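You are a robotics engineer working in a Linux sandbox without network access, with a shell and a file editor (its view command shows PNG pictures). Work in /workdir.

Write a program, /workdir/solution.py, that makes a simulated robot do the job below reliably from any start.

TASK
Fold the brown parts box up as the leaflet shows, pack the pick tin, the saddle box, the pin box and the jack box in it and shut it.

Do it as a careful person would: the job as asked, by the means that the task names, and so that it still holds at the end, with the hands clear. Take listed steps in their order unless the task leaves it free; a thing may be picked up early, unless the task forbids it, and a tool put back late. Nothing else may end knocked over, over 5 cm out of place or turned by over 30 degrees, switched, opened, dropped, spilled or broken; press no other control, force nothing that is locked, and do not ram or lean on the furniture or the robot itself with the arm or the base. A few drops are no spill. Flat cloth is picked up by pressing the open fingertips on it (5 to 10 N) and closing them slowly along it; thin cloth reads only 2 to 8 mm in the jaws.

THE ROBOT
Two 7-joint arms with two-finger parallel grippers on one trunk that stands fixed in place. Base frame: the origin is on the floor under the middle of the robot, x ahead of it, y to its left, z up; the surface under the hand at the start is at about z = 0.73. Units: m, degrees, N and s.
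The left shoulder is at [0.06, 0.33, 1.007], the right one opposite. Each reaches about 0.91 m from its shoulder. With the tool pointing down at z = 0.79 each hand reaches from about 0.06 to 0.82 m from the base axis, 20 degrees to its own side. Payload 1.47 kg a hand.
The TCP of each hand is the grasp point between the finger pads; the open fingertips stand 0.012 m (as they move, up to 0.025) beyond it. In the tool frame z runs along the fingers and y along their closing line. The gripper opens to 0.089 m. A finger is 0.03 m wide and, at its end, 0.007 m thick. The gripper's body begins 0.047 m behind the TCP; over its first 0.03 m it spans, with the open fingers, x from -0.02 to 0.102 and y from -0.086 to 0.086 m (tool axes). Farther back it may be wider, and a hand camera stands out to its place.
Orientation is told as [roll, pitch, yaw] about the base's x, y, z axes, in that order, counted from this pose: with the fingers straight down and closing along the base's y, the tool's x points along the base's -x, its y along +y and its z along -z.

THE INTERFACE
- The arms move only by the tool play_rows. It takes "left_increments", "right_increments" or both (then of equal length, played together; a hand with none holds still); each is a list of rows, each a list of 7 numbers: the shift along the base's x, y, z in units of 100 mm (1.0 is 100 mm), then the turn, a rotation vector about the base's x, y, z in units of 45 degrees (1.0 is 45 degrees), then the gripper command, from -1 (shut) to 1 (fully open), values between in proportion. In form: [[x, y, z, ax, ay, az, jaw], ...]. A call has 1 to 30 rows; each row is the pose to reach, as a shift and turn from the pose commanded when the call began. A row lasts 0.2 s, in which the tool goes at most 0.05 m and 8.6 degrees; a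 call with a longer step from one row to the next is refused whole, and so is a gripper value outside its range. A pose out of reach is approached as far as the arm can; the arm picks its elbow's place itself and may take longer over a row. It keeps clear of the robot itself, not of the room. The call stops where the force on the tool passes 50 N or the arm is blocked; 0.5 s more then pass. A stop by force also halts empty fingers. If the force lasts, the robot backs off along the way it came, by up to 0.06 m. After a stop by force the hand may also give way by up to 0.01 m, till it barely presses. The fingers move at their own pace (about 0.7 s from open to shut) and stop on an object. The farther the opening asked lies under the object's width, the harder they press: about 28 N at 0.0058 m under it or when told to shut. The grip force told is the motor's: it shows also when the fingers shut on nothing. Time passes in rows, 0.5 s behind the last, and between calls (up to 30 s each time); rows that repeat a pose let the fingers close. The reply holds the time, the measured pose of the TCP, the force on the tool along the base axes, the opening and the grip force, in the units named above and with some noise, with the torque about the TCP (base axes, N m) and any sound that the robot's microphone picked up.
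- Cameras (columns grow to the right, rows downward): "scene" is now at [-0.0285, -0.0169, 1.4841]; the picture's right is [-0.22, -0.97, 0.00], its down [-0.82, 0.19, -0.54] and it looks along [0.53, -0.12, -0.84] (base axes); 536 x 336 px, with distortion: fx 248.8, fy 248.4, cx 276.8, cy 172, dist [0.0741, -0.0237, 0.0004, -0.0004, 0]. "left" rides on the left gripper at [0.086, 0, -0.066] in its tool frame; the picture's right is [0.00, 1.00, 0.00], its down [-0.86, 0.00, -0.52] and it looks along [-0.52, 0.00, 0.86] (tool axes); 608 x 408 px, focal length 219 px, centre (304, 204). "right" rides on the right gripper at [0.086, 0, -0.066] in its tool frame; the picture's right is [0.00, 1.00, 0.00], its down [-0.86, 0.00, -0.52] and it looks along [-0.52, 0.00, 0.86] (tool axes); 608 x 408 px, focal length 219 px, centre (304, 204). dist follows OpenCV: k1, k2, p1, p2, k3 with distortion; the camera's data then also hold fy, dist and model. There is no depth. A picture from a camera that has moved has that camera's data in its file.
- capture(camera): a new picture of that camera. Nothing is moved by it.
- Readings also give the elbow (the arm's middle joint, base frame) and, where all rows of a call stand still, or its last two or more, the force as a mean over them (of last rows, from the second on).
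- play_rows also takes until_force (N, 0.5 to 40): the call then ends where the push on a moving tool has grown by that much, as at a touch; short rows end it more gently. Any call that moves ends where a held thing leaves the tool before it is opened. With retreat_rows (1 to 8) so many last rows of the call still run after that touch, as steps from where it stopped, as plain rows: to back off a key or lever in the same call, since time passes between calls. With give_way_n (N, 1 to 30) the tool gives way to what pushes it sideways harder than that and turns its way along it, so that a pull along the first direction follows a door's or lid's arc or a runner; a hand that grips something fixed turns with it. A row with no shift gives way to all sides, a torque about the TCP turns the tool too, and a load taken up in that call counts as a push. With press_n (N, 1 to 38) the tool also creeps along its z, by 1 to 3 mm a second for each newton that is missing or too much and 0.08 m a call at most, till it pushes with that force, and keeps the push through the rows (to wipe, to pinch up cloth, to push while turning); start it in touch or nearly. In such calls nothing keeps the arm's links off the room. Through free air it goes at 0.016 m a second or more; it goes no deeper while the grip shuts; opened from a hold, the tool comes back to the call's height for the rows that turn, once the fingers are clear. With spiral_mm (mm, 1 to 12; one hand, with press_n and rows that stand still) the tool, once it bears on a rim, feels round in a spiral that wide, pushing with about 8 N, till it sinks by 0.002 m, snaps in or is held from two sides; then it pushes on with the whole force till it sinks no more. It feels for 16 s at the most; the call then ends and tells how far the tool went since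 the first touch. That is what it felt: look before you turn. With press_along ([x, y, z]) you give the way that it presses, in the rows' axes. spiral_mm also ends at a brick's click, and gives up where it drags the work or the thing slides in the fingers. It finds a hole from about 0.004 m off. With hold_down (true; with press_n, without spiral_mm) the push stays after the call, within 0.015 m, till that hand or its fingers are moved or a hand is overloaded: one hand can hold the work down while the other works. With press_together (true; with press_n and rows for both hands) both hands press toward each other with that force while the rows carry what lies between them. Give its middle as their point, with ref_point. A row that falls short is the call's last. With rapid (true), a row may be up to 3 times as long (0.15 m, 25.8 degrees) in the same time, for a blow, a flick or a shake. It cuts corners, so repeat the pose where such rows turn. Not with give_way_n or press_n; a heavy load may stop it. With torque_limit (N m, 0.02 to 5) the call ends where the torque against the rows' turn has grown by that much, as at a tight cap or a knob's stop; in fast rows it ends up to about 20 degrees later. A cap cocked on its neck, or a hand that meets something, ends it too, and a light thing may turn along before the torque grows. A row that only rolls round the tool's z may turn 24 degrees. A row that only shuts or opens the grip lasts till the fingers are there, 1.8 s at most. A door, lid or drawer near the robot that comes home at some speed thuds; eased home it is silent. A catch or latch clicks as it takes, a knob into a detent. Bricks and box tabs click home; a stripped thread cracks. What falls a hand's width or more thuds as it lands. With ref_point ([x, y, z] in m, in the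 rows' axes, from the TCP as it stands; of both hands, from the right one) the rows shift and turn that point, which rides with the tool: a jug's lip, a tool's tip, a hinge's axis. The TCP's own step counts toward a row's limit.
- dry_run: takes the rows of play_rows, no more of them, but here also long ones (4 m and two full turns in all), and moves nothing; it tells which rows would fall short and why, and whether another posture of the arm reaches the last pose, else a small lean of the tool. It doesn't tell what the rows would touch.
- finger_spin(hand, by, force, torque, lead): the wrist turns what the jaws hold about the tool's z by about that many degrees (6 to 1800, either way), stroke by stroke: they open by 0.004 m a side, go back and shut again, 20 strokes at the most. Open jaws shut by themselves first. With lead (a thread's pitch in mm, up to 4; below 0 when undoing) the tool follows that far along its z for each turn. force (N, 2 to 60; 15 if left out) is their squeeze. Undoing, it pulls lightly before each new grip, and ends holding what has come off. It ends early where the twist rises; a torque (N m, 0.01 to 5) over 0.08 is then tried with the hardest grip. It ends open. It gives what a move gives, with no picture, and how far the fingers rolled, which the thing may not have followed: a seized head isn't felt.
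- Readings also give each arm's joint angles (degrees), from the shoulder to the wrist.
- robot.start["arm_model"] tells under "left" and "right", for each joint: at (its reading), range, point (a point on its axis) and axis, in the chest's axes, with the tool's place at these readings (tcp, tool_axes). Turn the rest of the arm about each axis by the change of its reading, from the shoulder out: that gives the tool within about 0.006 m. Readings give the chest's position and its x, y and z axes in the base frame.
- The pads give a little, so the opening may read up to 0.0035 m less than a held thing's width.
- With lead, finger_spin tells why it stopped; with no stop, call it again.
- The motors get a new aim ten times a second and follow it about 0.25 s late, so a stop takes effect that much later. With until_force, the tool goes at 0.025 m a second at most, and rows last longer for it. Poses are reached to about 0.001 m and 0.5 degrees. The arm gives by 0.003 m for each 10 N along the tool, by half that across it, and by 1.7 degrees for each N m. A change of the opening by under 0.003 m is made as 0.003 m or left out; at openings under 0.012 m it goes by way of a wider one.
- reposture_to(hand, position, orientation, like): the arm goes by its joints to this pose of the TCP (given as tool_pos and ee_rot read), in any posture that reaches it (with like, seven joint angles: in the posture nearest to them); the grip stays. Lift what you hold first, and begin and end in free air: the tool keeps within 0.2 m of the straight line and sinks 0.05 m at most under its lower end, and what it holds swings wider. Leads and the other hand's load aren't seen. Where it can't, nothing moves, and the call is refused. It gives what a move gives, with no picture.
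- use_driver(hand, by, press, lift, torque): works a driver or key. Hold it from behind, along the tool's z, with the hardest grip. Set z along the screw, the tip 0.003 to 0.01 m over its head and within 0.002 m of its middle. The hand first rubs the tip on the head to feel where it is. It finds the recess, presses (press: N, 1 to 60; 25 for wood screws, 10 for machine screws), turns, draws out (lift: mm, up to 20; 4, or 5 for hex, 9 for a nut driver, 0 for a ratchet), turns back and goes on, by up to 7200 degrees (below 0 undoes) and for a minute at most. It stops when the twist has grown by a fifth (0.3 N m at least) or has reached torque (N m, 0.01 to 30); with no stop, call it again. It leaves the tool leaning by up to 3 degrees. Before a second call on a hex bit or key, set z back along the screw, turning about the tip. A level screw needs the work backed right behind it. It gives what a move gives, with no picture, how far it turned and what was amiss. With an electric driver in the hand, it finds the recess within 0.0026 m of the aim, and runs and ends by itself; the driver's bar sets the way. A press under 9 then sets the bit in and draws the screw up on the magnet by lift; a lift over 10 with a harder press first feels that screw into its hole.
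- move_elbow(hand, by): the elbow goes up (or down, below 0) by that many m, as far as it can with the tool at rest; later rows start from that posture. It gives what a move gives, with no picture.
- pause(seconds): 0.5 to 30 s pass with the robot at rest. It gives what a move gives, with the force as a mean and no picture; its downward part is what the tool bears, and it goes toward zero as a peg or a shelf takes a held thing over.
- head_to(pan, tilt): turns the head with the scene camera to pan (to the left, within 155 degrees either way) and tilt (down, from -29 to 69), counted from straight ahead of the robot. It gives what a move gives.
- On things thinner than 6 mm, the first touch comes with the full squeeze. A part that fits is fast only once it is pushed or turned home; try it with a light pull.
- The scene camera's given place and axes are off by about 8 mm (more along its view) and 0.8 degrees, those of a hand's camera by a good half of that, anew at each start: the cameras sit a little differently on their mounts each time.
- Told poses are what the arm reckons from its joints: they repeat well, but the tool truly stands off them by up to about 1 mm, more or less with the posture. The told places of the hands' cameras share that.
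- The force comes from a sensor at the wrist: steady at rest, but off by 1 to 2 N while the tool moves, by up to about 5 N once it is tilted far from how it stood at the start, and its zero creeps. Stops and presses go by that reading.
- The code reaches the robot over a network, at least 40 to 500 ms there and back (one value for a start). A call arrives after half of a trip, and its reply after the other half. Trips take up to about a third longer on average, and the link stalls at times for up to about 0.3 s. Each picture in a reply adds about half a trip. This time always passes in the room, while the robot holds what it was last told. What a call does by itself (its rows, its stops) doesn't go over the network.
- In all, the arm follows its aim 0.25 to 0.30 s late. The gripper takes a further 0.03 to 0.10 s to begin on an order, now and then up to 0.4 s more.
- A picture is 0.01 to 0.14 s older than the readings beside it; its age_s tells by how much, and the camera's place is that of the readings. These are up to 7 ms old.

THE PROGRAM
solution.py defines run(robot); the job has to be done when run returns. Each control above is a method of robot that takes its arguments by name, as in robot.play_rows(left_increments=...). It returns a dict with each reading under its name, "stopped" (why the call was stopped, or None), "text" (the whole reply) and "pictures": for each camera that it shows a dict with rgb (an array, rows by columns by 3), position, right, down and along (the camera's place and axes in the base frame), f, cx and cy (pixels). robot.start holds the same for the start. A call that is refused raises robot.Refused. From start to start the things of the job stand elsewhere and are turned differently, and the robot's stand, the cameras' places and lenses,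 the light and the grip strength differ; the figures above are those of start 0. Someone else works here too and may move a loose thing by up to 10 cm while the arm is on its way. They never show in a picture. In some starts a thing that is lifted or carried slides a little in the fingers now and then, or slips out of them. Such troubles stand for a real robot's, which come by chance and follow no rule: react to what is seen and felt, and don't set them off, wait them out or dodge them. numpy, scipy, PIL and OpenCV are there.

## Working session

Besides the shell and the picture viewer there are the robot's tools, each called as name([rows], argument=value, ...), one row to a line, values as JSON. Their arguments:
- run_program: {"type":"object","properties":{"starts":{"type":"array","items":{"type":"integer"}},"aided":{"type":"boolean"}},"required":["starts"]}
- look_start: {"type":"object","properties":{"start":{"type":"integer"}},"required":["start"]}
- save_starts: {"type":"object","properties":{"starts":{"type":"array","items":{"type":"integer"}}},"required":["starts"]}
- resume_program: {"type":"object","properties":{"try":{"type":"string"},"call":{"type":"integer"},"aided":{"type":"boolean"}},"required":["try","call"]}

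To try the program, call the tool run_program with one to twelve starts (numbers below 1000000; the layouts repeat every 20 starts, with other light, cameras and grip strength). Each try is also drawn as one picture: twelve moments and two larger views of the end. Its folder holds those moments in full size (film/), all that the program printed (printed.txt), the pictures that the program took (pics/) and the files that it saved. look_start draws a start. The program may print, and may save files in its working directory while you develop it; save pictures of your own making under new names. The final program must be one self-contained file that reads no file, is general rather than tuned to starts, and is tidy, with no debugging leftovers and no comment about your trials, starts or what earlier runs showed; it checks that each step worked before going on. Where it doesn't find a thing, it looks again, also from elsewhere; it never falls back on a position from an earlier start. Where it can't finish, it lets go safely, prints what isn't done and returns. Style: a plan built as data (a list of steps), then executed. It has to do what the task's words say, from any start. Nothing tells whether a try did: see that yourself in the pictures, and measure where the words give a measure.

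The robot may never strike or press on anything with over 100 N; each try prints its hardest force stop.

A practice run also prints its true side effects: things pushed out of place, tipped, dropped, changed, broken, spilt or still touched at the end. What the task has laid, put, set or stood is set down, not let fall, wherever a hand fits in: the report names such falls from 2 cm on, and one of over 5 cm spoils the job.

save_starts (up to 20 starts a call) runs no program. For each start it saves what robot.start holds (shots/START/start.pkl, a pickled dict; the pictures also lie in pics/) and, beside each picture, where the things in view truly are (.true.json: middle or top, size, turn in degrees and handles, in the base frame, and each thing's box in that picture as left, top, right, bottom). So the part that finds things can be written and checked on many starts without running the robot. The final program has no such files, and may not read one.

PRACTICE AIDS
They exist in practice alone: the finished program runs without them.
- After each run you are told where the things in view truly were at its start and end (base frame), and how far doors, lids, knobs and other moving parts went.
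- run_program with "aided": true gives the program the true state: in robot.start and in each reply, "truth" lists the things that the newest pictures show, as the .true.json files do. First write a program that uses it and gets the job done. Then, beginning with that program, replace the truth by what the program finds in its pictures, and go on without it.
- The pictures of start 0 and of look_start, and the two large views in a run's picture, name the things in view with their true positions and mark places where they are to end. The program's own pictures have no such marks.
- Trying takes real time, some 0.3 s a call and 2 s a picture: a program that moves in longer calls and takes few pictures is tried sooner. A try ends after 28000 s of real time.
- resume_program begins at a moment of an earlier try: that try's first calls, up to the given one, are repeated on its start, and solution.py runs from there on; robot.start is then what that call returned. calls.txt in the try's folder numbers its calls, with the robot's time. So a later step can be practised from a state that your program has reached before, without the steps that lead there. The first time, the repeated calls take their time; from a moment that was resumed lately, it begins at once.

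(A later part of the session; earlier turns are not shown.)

View /workdir/v/packed_107.png

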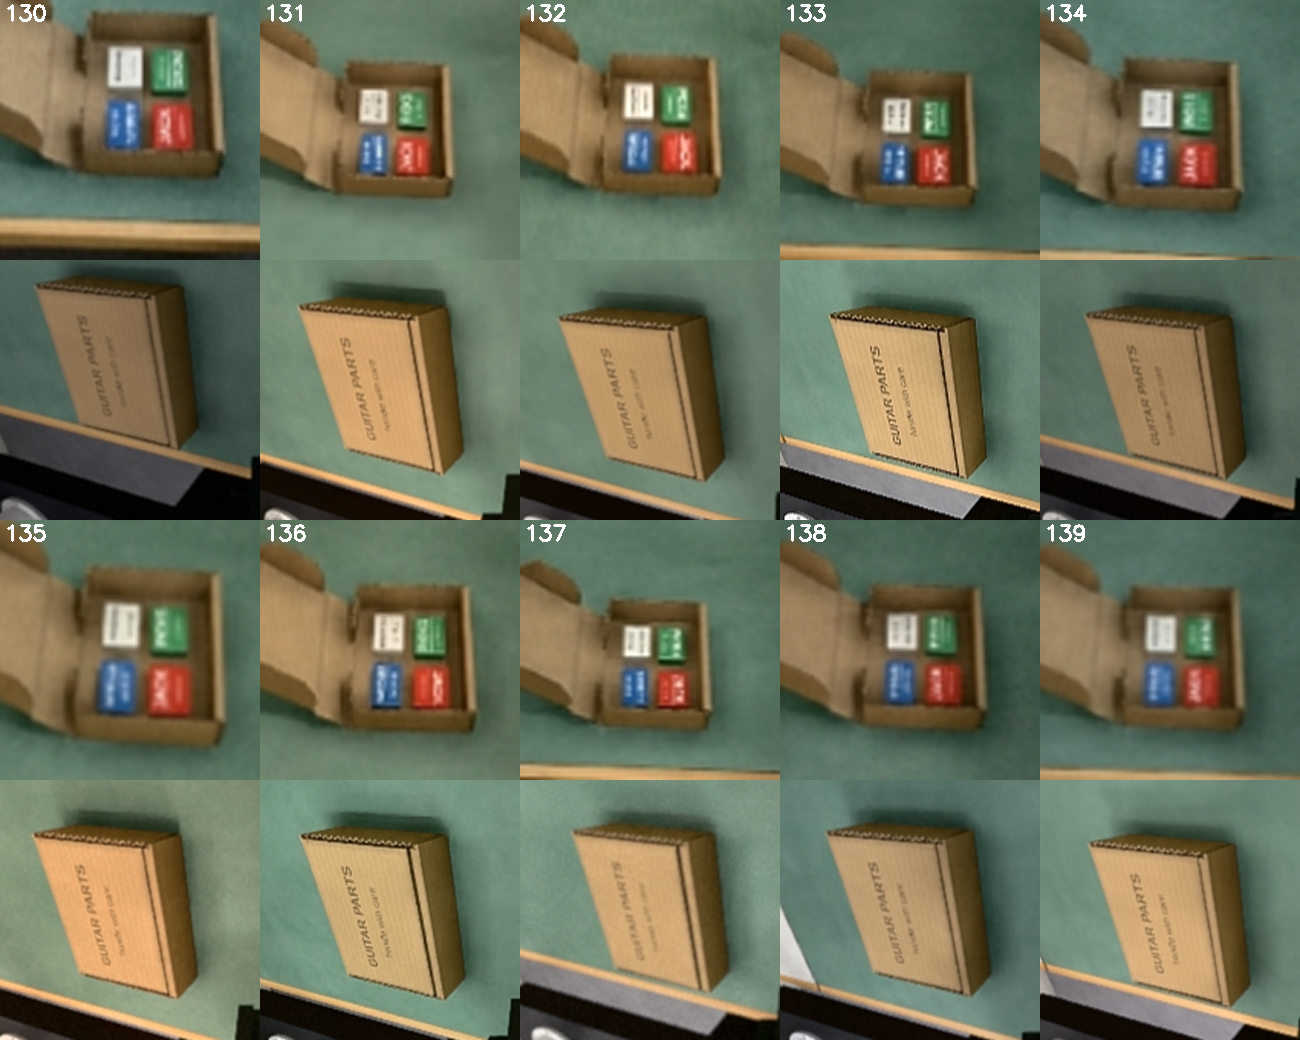

